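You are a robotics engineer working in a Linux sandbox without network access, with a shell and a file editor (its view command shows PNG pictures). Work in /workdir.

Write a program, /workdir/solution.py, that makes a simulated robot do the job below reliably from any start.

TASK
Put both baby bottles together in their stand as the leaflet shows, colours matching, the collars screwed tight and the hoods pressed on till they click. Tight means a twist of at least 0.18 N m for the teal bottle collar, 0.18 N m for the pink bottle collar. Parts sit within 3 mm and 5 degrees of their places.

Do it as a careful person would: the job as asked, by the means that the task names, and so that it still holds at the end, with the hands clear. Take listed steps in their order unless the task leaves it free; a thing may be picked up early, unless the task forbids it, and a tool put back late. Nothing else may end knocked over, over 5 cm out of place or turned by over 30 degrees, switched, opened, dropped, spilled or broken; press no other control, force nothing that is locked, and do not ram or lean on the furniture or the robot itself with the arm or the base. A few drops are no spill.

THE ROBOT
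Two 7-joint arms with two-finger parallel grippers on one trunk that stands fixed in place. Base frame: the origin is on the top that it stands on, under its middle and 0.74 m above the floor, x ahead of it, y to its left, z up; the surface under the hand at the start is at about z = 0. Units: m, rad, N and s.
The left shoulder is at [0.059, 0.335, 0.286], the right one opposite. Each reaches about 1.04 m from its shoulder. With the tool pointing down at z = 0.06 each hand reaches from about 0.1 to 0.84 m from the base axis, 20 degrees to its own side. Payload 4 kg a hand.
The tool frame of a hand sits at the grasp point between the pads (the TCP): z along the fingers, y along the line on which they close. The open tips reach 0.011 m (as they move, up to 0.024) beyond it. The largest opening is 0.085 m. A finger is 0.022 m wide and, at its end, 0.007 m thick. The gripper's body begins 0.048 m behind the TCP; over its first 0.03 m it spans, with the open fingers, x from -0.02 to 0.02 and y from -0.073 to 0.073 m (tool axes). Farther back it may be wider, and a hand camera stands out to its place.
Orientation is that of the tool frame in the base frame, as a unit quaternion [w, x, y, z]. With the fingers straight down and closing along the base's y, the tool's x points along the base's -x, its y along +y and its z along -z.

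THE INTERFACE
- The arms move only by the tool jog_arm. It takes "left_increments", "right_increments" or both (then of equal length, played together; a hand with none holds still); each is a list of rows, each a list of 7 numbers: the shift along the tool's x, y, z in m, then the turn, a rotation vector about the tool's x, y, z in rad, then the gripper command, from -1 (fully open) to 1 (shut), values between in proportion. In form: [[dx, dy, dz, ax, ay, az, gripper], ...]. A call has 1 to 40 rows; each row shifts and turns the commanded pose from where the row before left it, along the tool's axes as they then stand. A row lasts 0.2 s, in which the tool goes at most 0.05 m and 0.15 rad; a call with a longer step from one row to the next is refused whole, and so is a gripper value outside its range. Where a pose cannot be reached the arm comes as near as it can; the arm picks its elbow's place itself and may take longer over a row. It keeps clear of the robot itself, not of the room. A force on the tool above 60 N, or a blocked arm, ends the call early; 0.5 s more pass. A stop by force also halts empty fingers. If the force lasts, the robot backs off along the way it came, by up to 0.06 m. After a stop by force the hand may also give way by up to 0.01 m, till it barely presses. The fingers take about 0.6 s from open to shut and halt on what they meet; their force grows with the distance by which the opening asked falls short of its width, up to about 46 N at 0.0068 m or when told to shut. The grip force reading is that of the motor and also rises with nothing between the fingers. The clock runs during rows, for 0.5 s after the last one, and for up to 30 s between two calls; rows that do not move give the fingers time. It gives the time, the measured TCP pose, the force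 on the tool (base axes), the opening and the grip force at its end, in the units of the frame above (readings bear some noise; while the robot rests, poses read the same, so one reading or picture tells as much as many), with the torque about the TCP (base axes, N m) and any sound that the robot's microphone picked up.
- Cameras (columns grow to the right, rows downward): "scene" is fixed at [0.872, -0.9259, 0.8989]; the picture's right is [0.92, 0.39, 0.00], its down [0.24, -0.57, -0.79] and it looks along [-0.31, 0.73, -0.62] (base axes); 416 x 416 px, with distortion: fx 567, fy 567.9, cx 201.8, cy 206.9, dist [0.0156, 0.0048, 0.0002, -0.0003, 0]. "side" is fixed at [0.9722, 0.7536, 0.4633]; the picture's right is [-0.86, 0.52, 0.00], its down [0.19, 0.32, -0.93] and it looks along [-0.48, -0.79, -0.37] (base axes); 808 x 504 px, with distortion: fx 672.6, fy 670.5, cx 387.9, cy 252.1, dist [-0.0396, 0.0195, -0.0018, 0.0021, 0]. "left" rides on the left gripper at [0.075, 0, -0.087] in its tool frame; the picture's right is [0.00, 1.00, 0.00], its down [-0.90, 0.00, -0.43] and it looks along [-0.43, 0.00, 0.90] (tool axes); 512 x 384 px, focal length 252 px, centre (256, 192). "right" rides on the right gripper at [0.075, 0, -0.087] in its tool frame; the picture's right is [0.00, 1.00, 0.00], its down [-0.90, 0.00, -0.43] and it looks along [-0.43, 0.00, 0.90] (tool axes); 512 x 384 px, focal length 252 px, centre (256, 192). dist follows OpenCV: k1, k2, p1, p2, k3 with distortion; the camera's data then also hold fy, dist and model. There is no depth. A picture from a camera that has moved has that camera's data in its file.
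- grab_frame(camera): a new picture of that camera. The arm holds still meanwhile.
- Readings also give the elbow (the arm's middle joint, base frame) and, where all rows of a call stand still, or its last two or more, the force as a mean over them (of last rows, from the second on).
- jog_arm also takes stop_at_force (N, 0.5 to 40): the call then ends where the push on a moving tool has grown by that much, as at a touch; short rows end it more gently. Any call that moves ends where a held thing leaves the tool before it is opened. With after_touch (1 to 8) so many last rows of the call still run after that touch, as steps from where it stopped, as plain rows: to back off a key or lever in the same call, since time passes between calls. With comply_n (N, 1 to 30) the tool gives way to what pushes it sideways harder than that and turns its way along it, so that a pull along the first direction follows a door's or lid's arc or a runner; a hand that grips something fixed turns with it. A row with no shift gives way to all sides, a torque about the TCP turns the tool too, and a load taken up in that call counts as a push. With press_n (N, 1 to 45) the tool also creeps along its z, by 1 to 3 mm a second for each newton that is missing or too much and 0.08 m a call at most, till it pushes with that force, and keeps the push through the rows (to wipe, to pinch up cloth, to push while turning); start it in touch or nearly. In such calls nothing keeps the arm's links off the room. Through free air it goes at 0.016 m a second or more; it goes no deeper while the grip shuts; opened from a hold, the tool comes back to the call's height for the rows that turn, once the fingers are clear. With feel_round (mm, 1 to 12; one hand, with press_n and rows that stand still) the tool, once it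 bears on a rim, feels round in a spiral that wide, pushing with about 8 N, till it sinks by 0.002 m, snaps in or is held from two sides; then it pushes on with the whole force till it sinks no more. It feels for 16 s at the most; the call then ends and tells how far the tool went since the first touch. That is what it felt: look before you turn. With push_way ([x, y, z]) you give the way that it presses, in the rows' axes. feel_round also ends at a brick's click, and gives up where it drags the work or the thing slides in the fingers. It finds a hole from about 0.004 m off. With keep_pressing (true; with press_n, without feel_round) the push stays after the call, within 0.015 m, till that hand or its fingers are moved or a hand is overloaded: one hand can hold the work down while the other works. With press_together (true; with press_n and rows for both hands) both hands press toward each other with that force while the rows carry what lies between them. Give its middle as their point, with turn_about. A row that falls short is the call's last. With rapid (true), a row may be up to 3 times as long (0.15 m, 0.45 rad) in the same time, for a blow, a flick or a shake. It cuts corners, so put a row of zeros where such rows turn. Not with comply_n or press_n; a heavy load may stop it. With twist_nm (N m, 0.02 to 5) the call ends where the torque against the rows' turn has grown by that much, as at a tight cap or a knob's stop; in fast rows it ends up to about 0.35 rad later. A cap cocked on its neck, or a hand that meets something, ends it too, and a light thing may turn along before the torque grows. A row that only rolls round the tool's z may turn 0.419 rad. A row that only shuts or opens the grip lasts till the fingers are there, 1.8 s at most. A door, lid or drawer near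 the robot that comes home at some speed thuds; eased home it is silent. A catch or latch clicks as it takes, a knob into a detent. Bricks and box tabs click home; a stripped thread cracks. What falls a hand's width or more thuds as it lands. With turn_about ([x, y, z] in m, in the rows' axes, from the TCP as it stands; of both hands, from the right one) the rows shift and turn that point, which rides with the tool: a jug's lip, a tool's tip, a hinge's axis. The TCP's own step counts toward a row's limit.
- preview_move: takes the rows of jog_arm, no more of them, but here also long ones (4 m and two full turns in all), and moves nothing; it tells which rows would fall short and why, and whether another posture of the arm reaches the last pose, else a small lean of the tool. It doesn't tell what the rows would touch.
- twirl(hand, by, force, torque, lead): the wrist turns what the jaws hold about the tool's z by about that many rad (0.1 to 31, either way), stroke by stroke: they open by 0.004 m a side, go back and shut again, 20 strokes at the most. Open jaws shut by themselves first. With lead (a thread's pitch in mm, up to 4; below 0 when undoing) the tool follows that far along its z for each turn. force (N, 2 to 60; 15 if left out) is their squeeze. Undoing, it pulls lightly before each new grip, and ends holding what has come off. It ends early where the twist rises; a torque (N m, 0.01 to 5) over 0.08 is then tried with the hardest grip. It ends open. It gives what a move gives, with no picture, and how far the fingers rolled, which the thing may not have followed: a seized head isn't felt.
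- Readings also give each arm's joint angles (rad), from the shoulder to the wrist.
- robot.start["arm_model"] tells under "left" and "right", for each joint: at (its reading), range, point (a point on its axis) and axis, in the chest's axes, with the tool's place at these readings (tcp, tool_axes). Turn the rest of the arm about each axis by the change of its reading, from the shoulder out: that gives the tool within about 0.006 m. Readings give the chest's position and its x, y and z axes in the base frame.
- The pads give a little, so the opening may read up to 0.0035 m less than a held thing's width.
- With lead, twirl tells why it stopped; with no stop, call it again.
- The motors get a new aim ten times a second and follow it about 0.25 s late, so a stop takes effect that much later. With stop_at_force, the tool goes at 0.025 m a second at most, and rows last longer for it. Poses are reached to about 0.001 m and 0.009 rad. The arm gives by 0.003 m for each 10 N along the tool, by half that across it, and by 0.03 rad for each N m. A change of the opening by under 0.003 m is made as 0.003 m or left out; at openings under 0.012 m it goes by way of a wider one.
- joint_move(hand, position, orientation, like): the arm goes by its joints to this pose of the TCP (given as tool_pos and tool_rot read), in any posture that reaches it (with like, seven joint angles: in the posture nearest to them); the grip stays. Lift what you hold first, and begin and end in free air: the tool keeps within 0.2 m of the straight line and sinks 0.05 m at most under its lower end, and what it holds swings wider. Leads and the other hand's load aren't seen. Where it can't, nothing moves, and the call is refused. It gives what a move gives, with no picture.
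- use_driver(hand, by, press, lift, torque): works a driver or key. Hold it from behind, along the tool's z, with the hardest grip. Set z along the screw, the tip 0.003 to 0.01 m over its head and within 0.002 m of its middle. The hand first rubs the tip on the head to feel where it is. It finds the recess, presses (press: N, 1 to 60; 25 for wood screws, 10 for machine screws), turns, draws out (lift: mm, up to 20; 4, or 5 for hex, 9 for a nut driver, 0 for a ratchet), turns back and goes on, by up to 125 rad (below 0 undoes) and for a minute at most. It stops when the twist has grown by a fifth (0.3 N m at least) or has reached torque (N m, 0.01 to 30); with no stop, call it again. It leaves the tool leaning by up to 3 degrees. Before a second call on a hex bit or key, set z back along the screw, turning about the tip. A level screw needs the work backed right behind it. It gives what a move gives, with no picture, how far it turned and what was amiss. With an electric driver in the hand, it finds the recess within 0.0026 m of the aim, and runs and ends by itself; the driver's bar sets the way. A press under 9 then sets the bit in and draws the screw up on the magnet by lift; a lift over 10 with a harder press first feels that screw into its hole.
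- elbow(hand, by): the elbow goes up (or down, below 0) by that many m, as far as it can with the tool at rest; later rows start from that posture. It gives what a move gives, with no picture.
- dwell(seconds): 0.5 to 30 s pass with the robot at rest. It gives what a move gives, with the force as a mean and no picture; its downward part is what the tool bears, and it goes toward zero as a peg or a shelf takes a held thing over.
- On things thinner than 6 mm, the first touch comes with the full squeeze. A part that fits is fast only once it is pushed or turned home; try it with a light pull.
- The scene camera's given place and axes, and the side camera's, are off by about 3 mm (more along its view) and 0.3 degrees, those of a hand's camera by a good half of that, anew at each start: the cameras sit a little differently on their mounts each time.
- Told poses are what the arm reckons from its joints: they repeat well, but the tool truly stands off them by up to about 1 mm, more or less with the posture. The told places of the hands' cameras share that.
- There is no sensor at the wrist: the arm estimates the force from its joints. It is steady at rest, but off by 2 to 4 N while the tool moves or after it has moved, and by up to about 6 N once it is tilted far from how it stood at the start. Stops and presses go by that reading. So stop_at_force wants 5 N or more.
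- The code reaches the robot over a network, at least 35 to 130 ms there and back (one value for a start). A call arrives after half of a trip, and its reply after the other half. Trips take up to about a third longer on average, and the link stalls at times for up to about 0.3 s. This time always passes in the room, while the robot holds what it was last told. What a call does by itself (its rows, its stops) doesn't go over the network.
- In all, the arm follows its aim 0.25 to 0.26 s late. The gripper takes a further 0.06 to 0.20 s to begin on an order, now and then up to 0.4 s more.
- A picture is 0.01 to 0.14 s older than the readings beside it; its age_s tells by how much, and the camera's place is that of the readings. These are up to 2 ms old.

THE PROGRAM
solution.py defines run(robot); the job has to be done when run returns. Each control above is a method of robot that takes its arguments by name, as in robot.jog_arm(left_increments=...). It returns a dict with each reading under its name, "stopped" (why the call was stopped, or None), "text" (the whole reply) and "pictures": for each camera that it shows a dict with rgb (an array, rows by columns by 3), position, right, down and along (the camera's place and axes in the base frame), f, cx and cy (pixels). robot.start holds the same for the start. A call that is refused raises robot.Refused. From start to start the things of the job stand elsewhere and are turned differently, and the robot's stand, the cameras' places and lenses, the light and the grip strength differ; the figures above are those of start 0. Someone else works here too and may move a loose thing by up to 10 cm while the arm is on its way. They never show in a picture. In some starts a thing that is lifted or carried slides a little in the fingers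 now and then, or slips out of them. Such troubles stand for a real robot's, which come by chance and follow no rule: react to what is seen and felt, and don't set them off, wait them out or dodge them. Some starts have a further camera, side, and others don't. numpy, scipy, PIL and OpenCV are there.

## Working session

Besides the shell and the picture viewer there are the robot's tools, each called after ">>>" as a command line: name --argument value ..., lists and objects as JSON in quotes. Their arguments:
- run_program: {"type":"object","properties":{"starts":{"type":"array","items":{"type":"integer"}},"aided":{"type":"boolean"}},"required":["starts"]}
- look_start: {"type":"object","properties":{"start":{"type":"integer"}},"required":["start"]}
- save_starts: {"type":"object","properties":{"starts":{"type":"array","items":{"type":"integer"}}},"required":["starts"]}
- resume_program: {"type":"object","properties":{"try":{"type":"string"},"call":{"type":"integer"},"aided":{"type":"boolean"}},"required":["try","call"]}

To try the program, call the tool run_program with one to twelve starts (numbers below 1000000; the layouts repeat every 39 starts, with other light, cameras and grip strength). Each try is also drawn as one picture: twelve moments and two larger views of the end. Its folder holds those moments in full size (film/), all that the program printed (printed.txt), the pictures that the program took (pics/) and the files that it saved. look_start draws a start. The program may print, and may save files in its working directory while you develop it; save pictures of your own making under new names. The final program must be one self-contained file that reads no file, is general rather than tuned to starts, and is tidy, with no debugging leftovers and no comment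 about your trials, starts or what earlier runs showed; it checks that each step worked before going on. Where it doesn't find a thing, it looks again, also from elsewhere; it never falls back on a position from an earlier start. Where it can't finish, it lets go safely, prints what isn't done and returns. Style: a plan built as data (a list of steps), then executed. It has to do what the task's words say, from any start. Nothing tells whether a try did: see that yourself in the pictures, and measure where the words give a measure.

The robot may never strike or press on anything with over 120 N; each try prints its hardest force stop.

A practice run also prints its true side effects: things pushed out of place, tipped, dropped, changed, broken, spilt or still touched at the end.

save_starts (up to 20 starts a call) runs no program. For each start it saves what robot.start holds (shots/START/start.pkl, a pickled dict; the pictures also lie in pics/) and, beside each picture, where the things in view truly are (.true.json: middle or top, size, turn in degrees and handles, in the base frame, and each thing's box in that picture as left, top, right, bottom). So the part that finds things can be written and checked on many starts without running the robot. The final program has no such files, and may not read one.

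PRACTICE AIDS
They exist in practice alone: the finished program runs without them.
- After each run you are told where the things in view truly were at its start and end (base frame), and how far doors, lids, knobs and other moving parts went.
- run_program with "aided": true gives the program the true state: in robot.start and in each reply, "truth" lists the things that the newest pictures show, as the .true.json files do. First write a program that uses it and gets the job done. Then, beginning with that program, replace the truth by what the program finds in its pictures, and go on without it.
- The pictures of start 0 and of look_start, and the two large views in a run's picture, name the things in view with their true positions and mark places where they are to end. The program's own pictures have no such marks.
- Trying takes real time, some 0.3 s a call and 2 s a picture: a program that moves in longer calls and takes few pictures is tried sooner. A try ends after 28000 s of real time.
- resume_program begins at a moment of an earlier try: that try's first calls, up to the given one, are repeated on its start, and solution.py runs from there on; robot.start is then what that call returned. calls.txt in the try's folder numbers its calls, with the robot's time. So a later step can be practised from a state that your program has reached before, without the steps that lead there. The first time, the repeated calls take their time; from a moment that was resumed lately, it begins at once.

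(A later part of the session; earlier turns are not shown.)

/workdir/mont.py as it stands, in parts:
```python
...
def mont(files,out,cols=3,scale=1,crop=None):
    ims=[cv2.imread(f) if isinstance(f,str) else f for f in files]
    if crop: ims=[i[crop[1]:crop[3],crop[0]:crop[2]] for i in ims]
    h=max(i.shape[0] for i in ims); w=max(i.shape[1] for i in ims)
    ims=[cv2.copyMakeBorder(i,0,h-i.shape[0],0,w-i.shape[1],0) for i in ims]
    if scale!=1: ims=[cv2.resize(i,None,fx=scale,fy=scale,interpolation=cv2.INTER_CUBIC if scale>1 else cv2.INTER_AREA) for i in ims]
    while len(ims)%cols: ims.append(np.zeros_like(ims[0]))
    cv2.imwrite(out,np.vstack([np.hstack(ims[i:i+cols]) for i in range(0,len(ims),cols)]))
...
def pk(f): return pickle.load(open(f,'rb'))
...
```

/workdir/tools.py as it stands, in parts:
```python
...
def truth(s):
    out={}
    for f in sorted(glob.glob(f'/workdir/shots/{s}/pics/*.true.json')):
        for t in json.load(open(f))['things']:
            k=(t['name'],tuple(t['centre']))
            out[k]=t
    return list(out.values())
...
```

View /workdir/tmp/a.png

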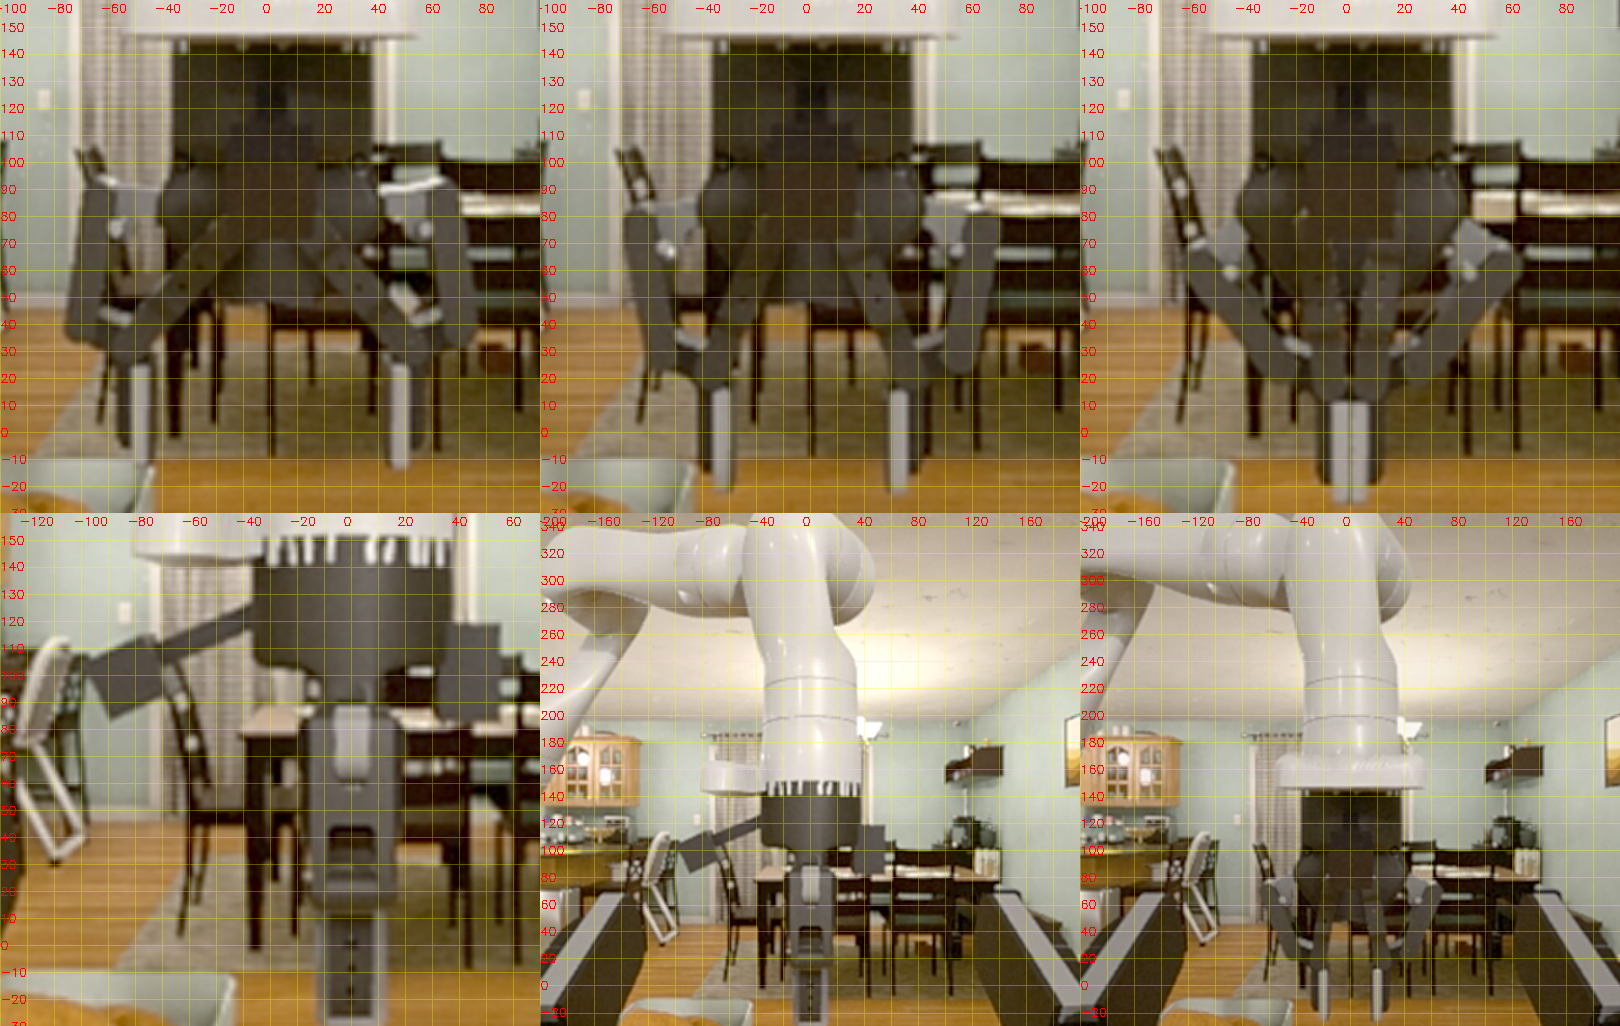

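```bash
cd /workdir && ls -la . src dev runs && cat src/a_geometry.py src/f_arm.py dev/survey_data.py
```

```text
.:
total 100
drwxr-xr-x  9 agent agent 4096 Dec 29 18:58 .
drwxr-xr-x 22 root  root  4096 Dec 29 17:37 ..
-rw-r--r--  1 agent agent 1856 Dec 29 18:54 colstat.py
drwxr-xr-x  2 agent agent 4096 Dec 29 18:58 dev
-rw-r--r--  1 agent agent  966 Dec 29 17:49 exp1.py
-rw-r--r--  1 agent agent 1638 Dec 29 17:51 exp2.py
-rw-r--r--  1 agent agent 2415 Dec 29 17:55 exp3.py
-rw-r--r--  1 agent agent 1177 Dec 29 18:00 exp4.py
-rw-r--r--  1 agent agent 2231 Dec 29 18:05 exp5.py
-rw-r--r--  1 agent agent 2575 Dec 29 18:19 exp6.py
-rw-r--r--  1 agent agent 1260 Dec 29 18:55 exp7.py
-rw-r--r--  1 agent agent 2337 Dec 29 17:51 lib0.py
-rw-r--r--  1 agent agent 1906 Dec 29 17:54 mont.py
drwxr-xr-x  2 agent agent 4096 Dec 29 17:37 pics
drwxr-xr-x 10 agent agent 4096 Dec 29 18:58 runs
drwxr-xr-x 41 agent agent 4096 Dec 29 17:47 shots
-rw-r--r--  1 agent agent 8595 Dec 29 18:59 solution.py
drwxr-xr-x  2 agent agent 4096 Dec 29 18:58 src
drwxr-xr-x  3 agent agent 4096 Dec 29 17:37 start0
-rw-r--r--  1 agent agent  704 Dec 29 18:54 t1.py
drwxr-xr-x  2 agent agent 4096 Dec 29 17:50 tmp
-rw-r--r--  1 agent agent  357 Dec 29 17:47 tools.py

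dev:
total 16
drwxr-xr-x 2 agent agent 4096 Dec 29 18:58 .
drwxr-xr-x 9 agent agent 4096 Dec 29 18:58 ..
-rw-r--r-- 1 agent agent 1089 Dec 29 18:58 grip_data.py
-rw-r--r-- 1 agent agent 1025 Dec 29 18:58 survey_data.py

runs:
total 40
drwxr-xr-x 10 agent agent 4096 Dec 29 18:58 .
drwxr-xr-x  9 agent agent 4096 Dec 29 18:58 ..
drwxr-xr-x  4 agent agent 4096 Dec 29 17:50 003_start0
drwxr-xr-x  4 agent agent 4096 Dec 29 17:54 004_start0
drwxr-xr-x  4 agent agent 4096 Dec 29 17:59 005_start0
drwxr-xr-x  4 agent agent 4096 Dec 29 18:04 006_start0
drwxr-xr-x  4 agent agent 4096 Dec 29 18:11 007_start0
drwxr-xr-x  4 agent agent 4096 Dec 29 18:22 008_start0
drwxr-xr-x  4 agent agent 4096 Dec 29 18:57 009_start13
drwxr-xr-x  4 agent agent 4096 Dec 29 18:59 010_start0

src:
total 20
drwxr-xr-x 2 agent agent 4096 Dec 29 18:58 .
drwxr-xr-x 9 agent agent 4096 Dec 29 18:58 ..
-rw-r--r-- 1 agent agent 2444 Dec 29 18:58 a_geometry.py
-rw-r--r-- 1 agent agent 5126 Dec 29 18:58 f_arm.py
"""Assemble two baby bottles in their stand: bottles, vents, nipples, collars, hoods.

Every part is a body of revolution. The hand cameras find it by its colour and fit its
outline, a small planner picks a grasp that is clear of everything else, and each step
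of the plan is checked by sight, feel or sound before the next one begins.
"""
from dataclasses import dataclass, field

import cv2
import numpy as np
from scipy.spatial.transform import Rotation

UP = np.array([0.0, 0.0, 1.0])
MM = 0.001


# ---------------------------------------------------------------- geometry

def unit(v):
    v = np.asarray(v, float)
    return v / max(np.linalg.norm(v), 1e-12)


def turn(vector):
    """The rotation matrix of a rotation vector."""
    return cv2.Rodrigues(np.asarray(vector, float))[0]


def turn_vector(matrix):
    return Rotation.from_matrix(matrix).as_rotvec()


def angle_between(a, b):
    return float(np.arccos(np.clip(unit(a) @ unit(b), -1, 1)))


def swing(a, b):
    """The rotation vector of the shortest turn from direction a to direction b."""
    axis = np.cross(a, b)
    if np.linalg.norm(axis) < 1e-9:
        axis = np.cross(a, np.roll(np.abs(a), 1) + [0.1, 0.0, 0.0])
    return unit(axis) * angle_between(a, b)


def frame(position=(0, 0, 0), rotation=np.eye(3)):
    pose = np.eye(4)
    pose[:3, :3], pose[:3, 3] = rotation, position
    return pose


def inverse(pose):
    return frame(-pose[:3, :3].T @ pose[:3, 3], pose[:3, :3].T)


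def carry(pose, points):
    """Points given in a frame, expressed in that frame's parent."""
    return np.asarray(points) @ pose[:3, :3].T + pose[:3, 3]


def shifted(pose, shift):
    return frame(pose[:3, 3] + shift, pose[:3, :3])


def backed(pose, distance):
    """A tool pose drawn back along its own fingers."""
    return shifted(pose, -distance * pose[:3, 2])


def standing(foot, axis=UP):
    """The pose of a body of revolution with its foot and axis as given."""
    return frame(foot, turn(swing(UP, unit(axis))))


def tool_pose(position, yaw, lean=(0, 0, 0)):
    """Fingers down, turned by yaw about the vertical, then leant by a rotation vector."""
    return frame(position, turn(lean) @ turn(UP * yaw) @ np.diag([-1.0, 1.0, -1.0]))


def yaw_and_lean(pose):
    lean = swing(-UP, pose[:3, 2])
    side = turn(-lean) @ pose[:3, 1]
    return float(np.arctan2(-side[0], side[1])), lean


def wrapped(angle):
    return (angle + np.pi) % (2 * np.pi) - np.pi
# ---------------------------------------------------------------- the arms

class Chain:
    """The kinematics of one arm, to foresee where its joints and links will go."""

    def __init__(self, model, chest):
        self.zero = np.array(model["at"])
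        self.limits = np.array(model["range"])
        self.points = carry(chest, model["point"])
        self.axes = np.array([unit(axis) for axis in model["axis"]]) @ chest[:3, :3].T
        self.tool = chest @ frame(model["tcp"], np.array(model["tool_axes"]).T)

    def forward(self, joints):
        """The tool's pose, and a point on and the direction of each joint's axis."""
        moved, points, axes = np.eye(4), np.empty((7, 3)), np.empty((7, 3))
        for i, change in enumerate(joints - self.zero):
            points[i], axes[i] = carry(moved, self.points[i]), moved[:3, :3] @ self.axes[i]
            rotation = turn(self.axes[i] * change)
            moved = moved @ frame(self.points[i] - rotation @ self.points[i], rotation)
        return moved @ self.tool, points, axes

    def follow(self, joints, poses):
        """The joint angles along a path, or None where the arm can't keep to it."""
        trail = []
        for pose in poses:
            for _ in range(6):
                tool, points, axes = self.forward(joints)
                spin = cv2.Rodrigues(pose[:3, :3] @ tool[:3, :3].T)[0].ravel()
                error = np.r_[pose[:3, 3] - tool[:3, 3], spin]
                if np.abs(error).max() < 0.004:
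                    break
                jacobian = np.vstack([np.cross(axes, tool[:3, 3] - points).T, axes.T])
                step = np.linalg.solve(jacobian @ jacobian.T + 1e-4 * np.eye(6), error)
                joints = joints + jacobian.T @ step
            else:
                return None
            trail.append(joints)
        return np.array(trail)

    def slack(self, joints):
        """How far the nearest joint is from the end of its range."""
        return float(np.minimum(joints - self.limits[:, 0], self.limits[:, 1] - joints).min())


def glide(start, goal, laps=0, stride=0.045):
    """Poses one row apart from start to goal; laps adds full turns about the vertical."""
    (yaw, lean), (last_yaw, last_lean) = yaw_and_lean(start), yaw_and_lean(goal)
    spin = wrapped(last_yaw - yaw) + 2 * np.pi * laps
    shift = goal[:3, 3] - start[:3, 3]
    rotation = np.hypot(spin, np.linalg.norm(last_lean - lean))
    rotation += 0.5 * min(abs(spin), np.linalg.norm(last_lean - lean))
    count = max(1, int(np.ceil(max(np.linalg.norm(shift) / stride, rotation / 0.14))))
    return [tool_pose(start[:3, 3] + shift * s, yaw + spin * s, lean + (last_lean - lean) * s)
            for s in np.arange(1, count + 1) / count]


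class Arm:
    """One arm: its latest readings and the pose and opening that it was last told."""

    def __init__(self, rig, side):
        self.rig, self.side = rig, side
        start = rig.robot.start
        chest = frame(start["chest position"], np.array(start["chest axes"]).T)
        self.chain = Chain(start["arm_model"][side], chest)
        self.told = self.pose
        self.asked = self.width

    def reading(self, name):
        return np.array(self.rig.reply[f"{self.side}_{name}"])

    @property
    def pose(self):
        w, x, y, z = self.reading("tool_rot")
        return frame(self.reading("tool_pos"), Rotation.from_quat([x, y, z, w]).as_matrix())

    @property
    def width(self):
        return float(self.reading("grip_width"))

    @property
    def joints(self):
        return self.reading("joint angles")

    def rows(self, poses):
        grip = float(np.clip(1 - 2 * self.asked / FULL_OPENING, -1, 1))
        rows = []
        for before, after in zip([self.told] + poses, poses):
            step = inverse(before) @ after
            rows.append([*map(float, step[:3, 3]), *map(float, turn_vector(step[:3, :3])), grip])
        return rows

    def go(self, poses, **options):
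        return self.rig.play({self: poses}, **options)

    def open_to(self, width):
        self.asked = width
        return self.go([self.told])


class Rig:
    """The robot's two arms behind one stream of replies."""

    def __init__(self, robot):
        self.robot, self.reply = robot, robot.start
        self.arms = {side: Arm(self, side) for side in ("left", "right")}

    def play(self, paths, **options):
        """Take arms through their poses together; returns why that stopped, or None."""
        count = max(len(poses) for poses in paths.values())
        paths = {arm: poses + poses[-1:] * (count - len(poses)) for arm, poses in paths.items()}
        for first in range(0, count, 40):
            parts = {arm: poses[first:first + 40] for arm, poses in paths.items()}
            rows = {f"{arm.side}_increments": arm.rows(poses) for arm, poses in parts.items()}
            self.reply = self.robot.jog_arm(**rows, **options)
            for arm, poses in parts.items():
                arm.told = arm.pose if self.reply["stopped"] else poses[-1]
            if self.reply["stopped"]:
                break
        return self.reply["stopped"]
import pickle
FULL_OPENING=0.085
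SURVEY=[(0.42,0,0),(0.60,0,0),(0.55,0,0.5),(0.54,0,1),(0.36,0,1)]
def run(robot):
    rig=Rig(robot); L,R=rig.arms['left'],rig.arms['right']
    out=[]; log=[]
    def play(P):
        pred={a:a.chain.follow(a.joints,p) for a,p in P.items()}; q0={a:a.joints for a in P}
        s=rig.play({a:p+p[-1:] for a,p in P.items()})
        for a in P:
            log.append((a.side,q0[a],P[a],a.joints,a.pose))
            e=np.linalg.norm(a.pose[:3,3]-a.told[:3,3])
            if s or e>0.003: print(a.side,s,e)
    play({a:glide(a.told,shifted(a.told,UP*(0.33-a.told[2,3]))) for a in(L,R)})
    for x,_,k in SURVEY:
        play({a:glide(a.told,tool_pose([x,y,0.33],s*k*3.1)) for a,y,s in((L,0.22,1),(R,-0.26,-1))})
        for a in(L,R):
            r=robot.grab_frame(camera=a.side)
            out.append(dict(side=a.side,pic=r['pictures'][a.side],pose=a.pose,width=a.width,truth=r.get('truth')))
    pickle.dump(dict(views=out,log=log,model=robot.start['arm_model']),open('survey.pkl','wb'))
```

```bash
cd /workdir && cat tools.py mont.py && cat solution.py | head -30 && df -h /workdir && nproc && free -m
```

```text
import json,glob,pickle,numpy as np,cv2
def truth(s):
    out={}
    for f in sorted(glob.glob(f'/workdir/shots/{s}/pics/*.true.json')):
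        for t in json.load(open(f))['things']:
            k=(t['name'],tuple(t['centre']))
            out[k]=t
    return list(out.values())
def start(s): return pickle.load(open(f'/workdir/shots/{s}/start.pkl','rb'))
import sys,cv2,numpy as np
def mont(files,out,cols=3,scale=1,crop=None):
    ims=[cv2.imread(f) if isinstance(f,str) else f for f in files]
    if crop: ims=[i[crop[1]:crop[3],crop[0]:crop[2]] for i in ims]
    h=max(i.shape[0] for i in ims); w=max(i.shape[1] for i in ims)
    ims=[cv2.copyMakeBorder(i,0,h-i.shape[0],0,w-i.shape[1],0) for i in ims]
    if scale!=1: ims=[cv2.resize(i,None,fx=scale,fy=scale,interpolation=cv2.INTER_CUBIC if scale>1 else cv2.INTER_AREA) for i in ims]
    while len(ims)%cols: ims.append(np.zeros_like(ims[0]))
    cv2.imwrite(out,np.vstack([np.hstack(ims[i:i+cols]) for i in range(0,len(ims),cols)]))
import pickle
def pk(f): return pickle.load(open(f,'rb'))
def bgr(f): return np.ascontiguousarray(pk(f)['pic']['rgb'][:,:,::-1])
def proj(p,X):
    d=np.asarray(X)-p['position']; z=d@p['along']
    return np.stack([p['cx']+p['f']*(d@p['right'])/z,p['cy']+p.get('fy',p['f'])*(d@p['down'])/z],-1)
def rect(p,o,u,v,ur,vr,s=10000,grid=0.005):
    a=np.arange(ur[0],ur[1],1/s);b=np.arange(vr[1],vr[0],-1/s)
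    X=np.array(o)+a[None,:,None]*np.array(u)+b[:,None,None]*np.array(v)
    m=proj(p,X).astype(np.float32)
    im=cv2.remap(np.ascontiguousarray(p['rgb'][:,:,::-1]),m[...,0],m[...,1],cv2.INTER_CUBIC)
    ov=im.copy()
    for g in np.arange(np.ceil(ur[0]/grid),ur[1]/grid):
        x=int(round((g*grid-ur[0])*s)); cv2.line(ov,(x,0),(x,im.shape[0]),(0,255,255),1)
    for g in np.arange(np.ceil(vr[0]/grid),vr[1]/grid):
        y=int(round((vr[1]-g*grid)*s)); cv2.line(ov,(0,y),(im.shape[1],y),(0,255,255),1)
    im=cv2.addWeighted(im,.7,ov,.3,0)
    for g in np.arange(np.ceil(ur[0]/grid),ur[1]/grid):
        if g%2==0: cv2.putText(im,'%d'%round(g*grid*1000),(int((g*grid-ur[0])*s)-8,12),0,.4,(0,0,255),1)
    for g in np.arange(np.ceil(vr[0]/grid),vr[1]/grid):
        cv2.putText(im,'%d'%round(g*grid*1000),(0,int((vr[1]-g*grid)*s)+4),0,.4,(0,0,255),1)
    return im
"""Assemble two baby bottles in their stand: bottles, vents, nipples, collars, hoods.

Every part is a body of revolution. The hand cameras find it by its colour and fit its
outline, a small planner picks a grasp that is clear of everything else, and each step
of the plan is checked by sight, feel or sound before the next one begins.
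"""
from dataclasses import dataclass, field

import cv2
import numpy as np
from scipy.spatial.transform import Rotation

UP = np.array([0.0, 0.0, 1.0])
MM = 0.001


# ---------------------------------------------------------------- geometry

def unit(v):
    v = np.asarray(v, float)
    return v / max(np.linalg.norm(v), 1e-12)


def turn(vector):
    """The rotation matrix of a rotation vector."""
    return cv2.Rodrigues(np.asarray(vector, float))[0]


def turn_vector(matrix):
    return Rotation.from_matrix(matrix).as_rotvec()
Filesystem      Size  Used Avail Use% Mounted on
/dev/vda        252G  1.8G   80G   3% /
2
               total        used        free      shared  buff/cache   available
Mem:            3984         212        3868          13          53        3772
Swap:              0           0           0
```

>>> run_program --starts '[0,4,9,11]' --aided true

```text
start 0: the program ran to its end; ended at 13 s after 16 calls; force stops 0; side effects: none; picture: runs/011_start0/film.png
truly, at the start (base frame, m): bottle stand middle [0.457, 0.046, 0.015], turned 135.0 degrees; teal baby bottle middle [0.359, -0.176, 0.058], turned -18.0 degrees; bottle vent middle [0.371, -0.316, 0.063], turned 85.0 degrees; bottle nipple middle [0.445, -0.157, 0.026], turned 178.0 degrees; pink baby bottle middle [0.45, 0.368, 0.058], turned -179.0 degrees; bottle vent middle [0.355, 0.345, 0.063], turned 90.0 degrees; bottle nipple middle [0.45, 0.292, 0.03], turned 95.0 degrees; teal bottle collar middle [0.529, -0.183, 0.02], turned 151.0 degrees; teal bottle hood middle [0.58, -0.281, 0.034], turned -124.0 degrees; pink bottle collar middle [0.529, 0.31, 0.02], turned 170.0 degrees; pink bottle hood middle [0.578, 0.215, 0.031], turned -131.0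 degrees; right bottle parts board middle [0.439, 0.295, 0.041], turned 90.0 degrees; baby bottle leaflet middle [0.185, -0.025, 0.133], turned 89.0 degrees; left bottle parts board middle [0.46, -0.273, 0.041], turned 85.0 degrees; small laundry bin middle [0.295, 0.535, 0.038], turned 90.0 degrees; orange t-shirt middle [0.283, 0.542, 0.033], its own corners (two of the hem, then the upper outer ends) [[0.338, 0.573, 0.006], [0.327, 0.507, 0.006], [0.302, 0.458, 0.008], [0.255, 0.566, 0.005]], the middle of its top edge [0.283, 0.48, 0.031], 21% lying open
truly, at the end (base frame, m): bottle stand middle [0.457, 0.046, 0.015], turned 135.0 degrees; teal baby bottle middle [0.359, -0.176, 0.058], turned -18.0 degrees; bottle vent middle [0.371, -0.316, 0.063], turned 85.0 degrees; bottle nipple middle [0.445, -0.157, 0.026], turned 178.0 degrees; pink baby bottle middle [0.45, 0.368, 0.058], turned -179.0 degrees; bottle vent middle [0.355, 0.345, 0.063], turned 90.0 degrees; bottle nipple middle [0.45, 0.292, 0.03], turned 95.0 degrees; teal bottle collar middle [0.529, -0.183, 0.02], turned 151.0 degrees; teal bottle hood middle [0.58, -0.281, 0.034], turned -124.0 degrees; pink bottle collar middle [0.529, 0.31, 0.02], turned 170.0 degrees; pink bottle hood middle [0.578, 0.215, 0.031], turned -131.0 degrees; left bottle parts board middle [0.46, -0.273, 0.041], turned 85.0 degrees; right bottle parts board middle [0.439, 0.295, 0.041], turned 90.0 degrees; baby bottle leaflet middle [0.185, -0.025, 0.133], turned 89.0 degrees; small laundry bin middle [0.295, 0.535, 0.038], turned 90.0 degrees; orange t-shirt middle [0.283, 0.542, 0.033], its own corners (two of the hem, then the upper outer ends) [[0.338, 0.573, 0.006], [0.327, 0.507, 0.006], [0.302, 0.458, 0.008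], [0.255, 0.566, 0.005]], the middle of its top edge [0.283, 0.48, 0.031], 21% lying open

start 4: the program ran to its end; ended at 14 s after 16 calls; force stops 0; side effects: none; picture: runs/011_start4/film.png
truly, at the start (base frame, m): bottle stand middle [0.462, -0.126, 0.015], turned 80.0 degrees; teal baby bottle middle [0.51, -0.431, 0.058], turned -172.0 degrees; bottle vent middle [0.444, -0.428, 0.063], turned 95.0 degrees; bottle nipple middle [0.617, -0.477, 0.026], turned 103.0 degrees; pink baby bottle middle [0.339, 0.066, 0.044], turned 27.0 degrees; bottle vent middle [0.444, 0.179, 0.063], turned 91.0 degrees; bottle nipple middle [0.537, 0.209, 0.03], turned -132.0 degrees; teal bottle collar middle [0.576, -0.283, 0.02], turned -31.0 degrees; teal bottle hood middle [0.396, -0.343, 0.034], turned 163.0 degrees; pink bottle collar middle [0.557, 0.036, 0.02], turned 80.0 degrees; pink bottle hood middle [0.652, 0.239, 0.03], turned 82.0 degrees; right bottle parts board middle [0.53, 0.131, 0.041], turned 91.0 degrees; baby bottle leaflet middle [0.218, -0.036, 0.133], turned 92.0 degrees; left bottle parts board middle [0.524, -0.37, 0.041], turned 95.0 degrees; small laundry bin middle [0.345, 0.385, 0.038], turned 90.0 degrees; orange t-shirt middle [0.333, 0.392, 0.033], its own corners (two of the hem, then the upper outer ends) [[0.388, 0.423, 0.006], [0.377, 0.357, 0.006], [0.352, 0.308, 0.008], [0.305, 0.416, 0.005]], the middle of its top edge [0.333, 0.33, 0.031], 21% lying open
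truly, at the end (base frame, m): bottle stand middle [0.462, -0.126, 0.015], turned 80.0 degrees; teal baby bottle middle [0.51, -0.431, 0.058], turned -172.0 degrees; bottle vent middle [0.444, -0.428, 0.063], turned 95.0 degrees; bottle nipple middle [0.617, -0.477, 0.026], turned 103.0 degrees; pink baby bottle middle [0.339, 0.066, 0.044], turned 27.0 degrees; bottle vent middle [0.444, 0.179, 0.063], turned 91.0 degrees; bottle nipple middle [0.537, 0.209, 0.03], turned -132.0 degrees; teal bottle collar middle [0.576, -0.283, 0.02], turned -31.0 degrees; teal bottle hood middle [0.396, -0.343, 0.034], turned 163.0 degrees; pink bottle collar middle [0.557, 0.036, 0.02], turned 80.0 degrees; pink bottle hood middle [0.652, 0.239, 0.03], turned 82.0 degrees; orange t-shirt middle [0.333, 0.392, 0.033], its own corners (two of the hem, then the upper outer ends) [[0.388, 0.423, 0.006], [0.377, 0.357, 0.006], [0.352, 0.308, 0.008], [0.305, 0.416, 0.005]], the middle of its top edge [0.333, 0.33, 0.031], 21% lying open; small laundry bin middle [0.345, 0.385, 0.038], turned 90.0 degrees; baby bottle leaflet middle [0.218, -0.036, 0.133], turned 92.0 degrees; right bottle parts board middle [0.53, 0.131, 0.041], turned 91.0 degrees; left bottle parts board middle [0.524, -0.37, 0.041], turned 95.0 degrees

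start 9: the program ran to its end; ended at 14 s after 16 calls; force stops 0; side effects: none; picture: runs/011_start9/film.png
truly, at the start (base frame, m): bottle stand middle [0.516, 0.01, 0.015], turned 168.0 degrees; teal baby bottle middle [0.417, -0.176, 0.058], turned -16.0 degrees; bottle vent middle [0.435, -0.312, 0.063], turned 91.0 degrees; bottle nipple middle [0.584, -0.356, 0.03], turned -10.0 degrees; pink baby bottle middle [0.351, 0.066, 0.026], turned -26.0 degrees; bottle vent middle [0.42, 0.277, 0.063], turned 91.0 degrees; bottle nipple middle [0.5, 0.319, 0.03], turned 67.0 degrees; teal bottle collar middle [0.592, -0.173, 0.02], turned 116.0 degrees; teal bottle hood middle [0.524, -0.285, 0.034], turned 114.0 degrees; pink bottle collar middle [0.645, 0.145, 0.016], turned 8.0 degrees; pink bottle hood middle [0.634, 0.294, 0.034], turned -165.0 degrees; right bottle parts board middle [0.506, 0.228, 0.041], turned 91.0 degrees; left bottle parts board middle [0.519, -0.26, 0.041], turned 91.0 degrees; baby bottle leaflet middle [0.218, -0.008, 0.133], turned 96.0 degrees; small laundry bin middle [0.345, 0.485, 0.038], turned 90.0 degrees; orange t-shirt middle [0.333, 0.492, 0.033], its own corners (two of the hem, then the upper outer ends) [[0.388, 0.523, 0.006], [0.377, 0.457, 0.006], [0.352, 0.408, 0.008], [0.305, 0.516, 0.005]], the middle of its top edge [0.333, 0.43, 0.031], 21% lying open
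truly, at the end (base frame, m): bottle stand middle [0.516, 0.01, 0.015], turned 168.0 degrees; teal baby bottle middle [0.417, -0.176, 0.058], turned -16.0 degrees; bottle vent middle [0.435, -0.312, 0.063], turned 91.0 degrees; bottle nipple middle [0.584, -0.356, 0.03], turned -10.0 degrees; pink baby bottle middle [0.351, 0.066, 0.026], turned -26.0 degrees; bottle vent middle [0.42, 0.277, 0.063], turned 91.0 degrees; bottle nipple middle [0.5, 0.319, 0.03], turned 67.0 degrees; teal bottle collar middle [0.592, -0.173, 0.02], turned 116.0 degrees; teal bottle hood middle [0.524, -0.285, 0.034], turned 114.0 degrees; pink bottle collar middle [0.645, 0.145, 0.016], turned 8.0 degrees; pink bottle hood middle [0.634, 0.294, 0.034], turned -165.0 degrees; right bottle parts board middle [0.506, 0.228, 0.041], turned 91.0 degrees; left bottle parts board middle [0.519, -0.26, 0.041], turned 91.0 degrees; baby bottle leaflet middle [0.218, -0.008, 0.133], turned 96.0 degrees; orange t-shirt middle [0.333, 0.492, 0.033], its own corners (two of the hem, then the upper outer ends) [[0.388, 0.523, 0.006], [0.377, 0.457, 0.006], [0.352, 0.408, 0.008], [0.305, 0.516, 0.005]], the middle of its top edge [0.333, 0.43, 0.031], 21% lying open; small laundry bin middle [0.345, 0.485, 0.038], turned 90.0 degrees

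start 11: the program ran to its end; ended at 12 s after 16 calls; force stops 0; side effects: none; picture: runs/011_start11/film.png
truly, at the start (base frame, m): bottle stand middle [0.519, -0.004, 0.015], turned -153.0 degrees; teal baby bottle middle [0.31, -0.019, 0.058], turned 53.0 degrees; bottle vent middle [0.208, -0.096, 0.063], turned 39.0 degrees; bottle nipple middle [0.21, -0.194, 0.028], turned -100.0 degrees; pink baby bottle middle [0.672, 0.256, 0.058], turned 5.0 degrees; bottle vent middle [0.625, 0.311, 0.063], turned 45.0 degrees; bottle nipple middle [0.665, 0.124, 0.03], turned -113.0 degrees; teal bottle collar middle [0.41, -0.163, 0.02], turned 48.0 degrees; teal bottle hood middle [0.358, -0.249, 0.034], turned -44.0 degrees; pink bottle collar middle [0.625, 0.177, 0.02], turned 45.0 degrees; pink bottle hood middle [0.817, 0.194, 0.03], turned -89.0 degrees; baby bottle leaflet middle [0.318, 0.295, 0.133], turned 45.0 degrees; left bottle parts board middle [0.3, -0.131, 0.041], turned 39.0 degrees; right bottle parts board middle [0.649, 0.216, 0.041], turned 45.0 degrees
truly, at the end (base frame, m): bottle stand middle [0.519, -0.004, 0.015], turned -153.0 degrees; teal baby bottle middle [0.31, -0.019, 0.058], turned 53.0 degrees; bottle vent middle [0.208, -0.096, 0.063], turned 39.0 degrees; bottle nipple middle [0.21, -0.194, 0.028], turned -100.0 degrees; pink baby bottle middle [0.672, 0.256, 0.058], turned 5.0 degrees; bottle vent middle [0.625, 0.311, 0.063], turned 45.0 degrees; bottle nipple middle [0.665, 0.124, 0.03], turned -113.0 degrees; teal bottle collar middle [0.41, -0.163, 0.02], turned 48.0 degrees; teal bottle hood middle [0.358, -0.249, 0.034], turned -44.0 degrees; pink bottle collar middle [0.625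, 0.177, 0.02], turned 45.0 degrees; pink bottle hood middle [0.817, 0.194, 0.03], turned -89.0 degrees; baby bottle leaflet middle [0.318, 0.295, 0.133], turned 45.0 degrees; left bottle parts board middle [0.3, -0.131, 0.041], turned 39.0 degrees; right bottle parts board middle [0.649, 0.216, 0.041], turned 45.0 degrees
```

```bash
cd /workdir && cat > tmp/v1.py <<'E'
import sys; sys.path.insert(0,'/workdir')
from mont import *
from tools import *
d=pk('runs/011_start11/survey.pkl')
print(d['views'][0]['truth'][0] if isinstance(d['views'][0]['truth'],list) else d['views'][0]['truth'])
for t in truth(0)[:14]: print({k:v for k,v in t.items()})
print(d['views'][0]['pic'].keys())
d=pk('runs/011_start4/survey.pkl')
ims=[np.ascontiguousarray(v['pic']['rgb'][:,:,::-1]) for v in d['views']]
mont(ims[0::2]+ims[1::2],'tmp/a.png',cols=5,scale=0.75)
E
python3 tmp/v1.py | cut -c1-600
```

```text
{'name': 'bottle stand', 'centre': [0.519, -0.004, 0.015], 'size': [0.2, 0.088, 0.03], 'yaw': -153.0, 'tilt': 0, 'foot_top_z': [0.0, 0.03]}
{'name': 'bottle stand', 'centre': [0.457, 0.046, 0.015], 'size': [0.2, 0.088, 0.03], 'yaw': 135.0, 'tilt': 0, 'foot_top_z': [0.0, 0.03], 'box': [368, 288, 511, 346]}
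{'name': 'teal baby bottle', 'centre': [0.359, -0.176, 0.058], 'size': [0.052, 0.052, 0.098], 'yaw': -18.0, 'tilt': 0, 'foot_top_z': [0.009, 0.107], 'box': [398, 201, 428, 261]}
{'name': 'bottle vent', 'centre': [0.371, -0.316, 0.063], 'size': [0.041, 0.041, 0.081], 'yaw': 85.0, 'tilt': 0, 'foot_top_z': [0.022, 0.103], 'box': [357, 187, 379, 200]}
{'name': 'bottle nipple', 'centre': [0.445, -0.157, 0.026], 'size': [0.041, 0.041, 0.042], 'yaw': 178.0, 'tilt': 19, 'foot_top_z': [0.0, 0.053], 'box': [362, 250, 387, 278]}
{'name': 'pink baby bottle', 'centre': [0.45, 0.368, 0.058], 'size': [0.052, 0.052, 0.098], 'yaw': -179.0, 'tilt': 0, 'foot_top_z': [0.009, 0.107], 'box': [591, 347, 653, 449]}
{'name': 'bottle vent', 'centre': [0.355, 0.345, 0.063], 'size': [0.041, 0.041, 0.081], 'yaw': 90.0, 'tilt': 0, 'foot_top_z': [0.022, 0.103], 'box': [648, 325, 687, 350]}
{'name': 'bottle nipple', 'centre': [0.45, 0.292, 0.03], 'size': [0.041, 0.041, 0.042], 'yaw': 95.0, 'tilt': 0, 'foot_top_z': [0.009, 0.051], 'box': [548, 368, 583, 411]}
{'name': 'teal bottle collar', 'centre': [0.529, -0.183, 0.02], 'size': [0.055, 0.055, 0.021], 'yaw': 151.0, 'tilt': 0, 'foot_top_z': [0.009, 0.03], 'box': [309, 258, 342, 282]}
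{'name': 'teal bottle hood', 'centre': [0.58, -0.281, 0.034], 'size': [0.055, 0.055, 0.05], 'yaw': -124.0, 'tilt': 0, 'foot_top_z': [0.009, 0.059], 'box': [258, 233, 290, 268]}
{'name': 'pink bottle collar', 'centre': [0.529, 0.31, 0.02], 'size': [0.055, 0.055, 0.021], 'yaw': 170.0, 'tilt': 0, 'foot_top_z': [0.009, 0.03], 'box': [500, 403, 553, 446]}
{'name': 'pink bottle hood', 'centre': [0.578, 0.215, 0.031], 'size': [0.055, 0.055, 0.05], 'yaw': -131.0, 'tilt': 15, 'foot_top_z': [-0.002, 0.065], 'box': [414, 360, 466, 417]}
{'name': 'right bottle parts board', 'centre': [0.439, 0.295, 0.041], 'size': [0.2, 0.26, 0.082], 'yaw': 90.0, 'tilt': 0, 'foot_top_z': [0.0, 0.082], 'box': [455, 337, 706, 493]}
{'name': 'baby bottle leaflet', 'centre': [0.185, -0.025, 0.133], 'size': [0.42, 0.193, 0.265], 'yaw': 89.0, 'tilt': 0, 'foot_top_z': [0.0, 0.265], 'box': [431, 97, 695, 334]}
{'name': 'left bottle parts board', 'centre': [0.46, -0.273, 0.041], 'size': [0.2, 0.26, 0.082], 'yaw': 85.0, 'tilt': 0, 'foot_top_z': [0.0, 0.082], 'box': [254, 197, 424, 287]}
dict_keys(['position', 'right', 'down', 'along', 'f', 'cx', 'cy', 'age_s', 'rgb'])
```

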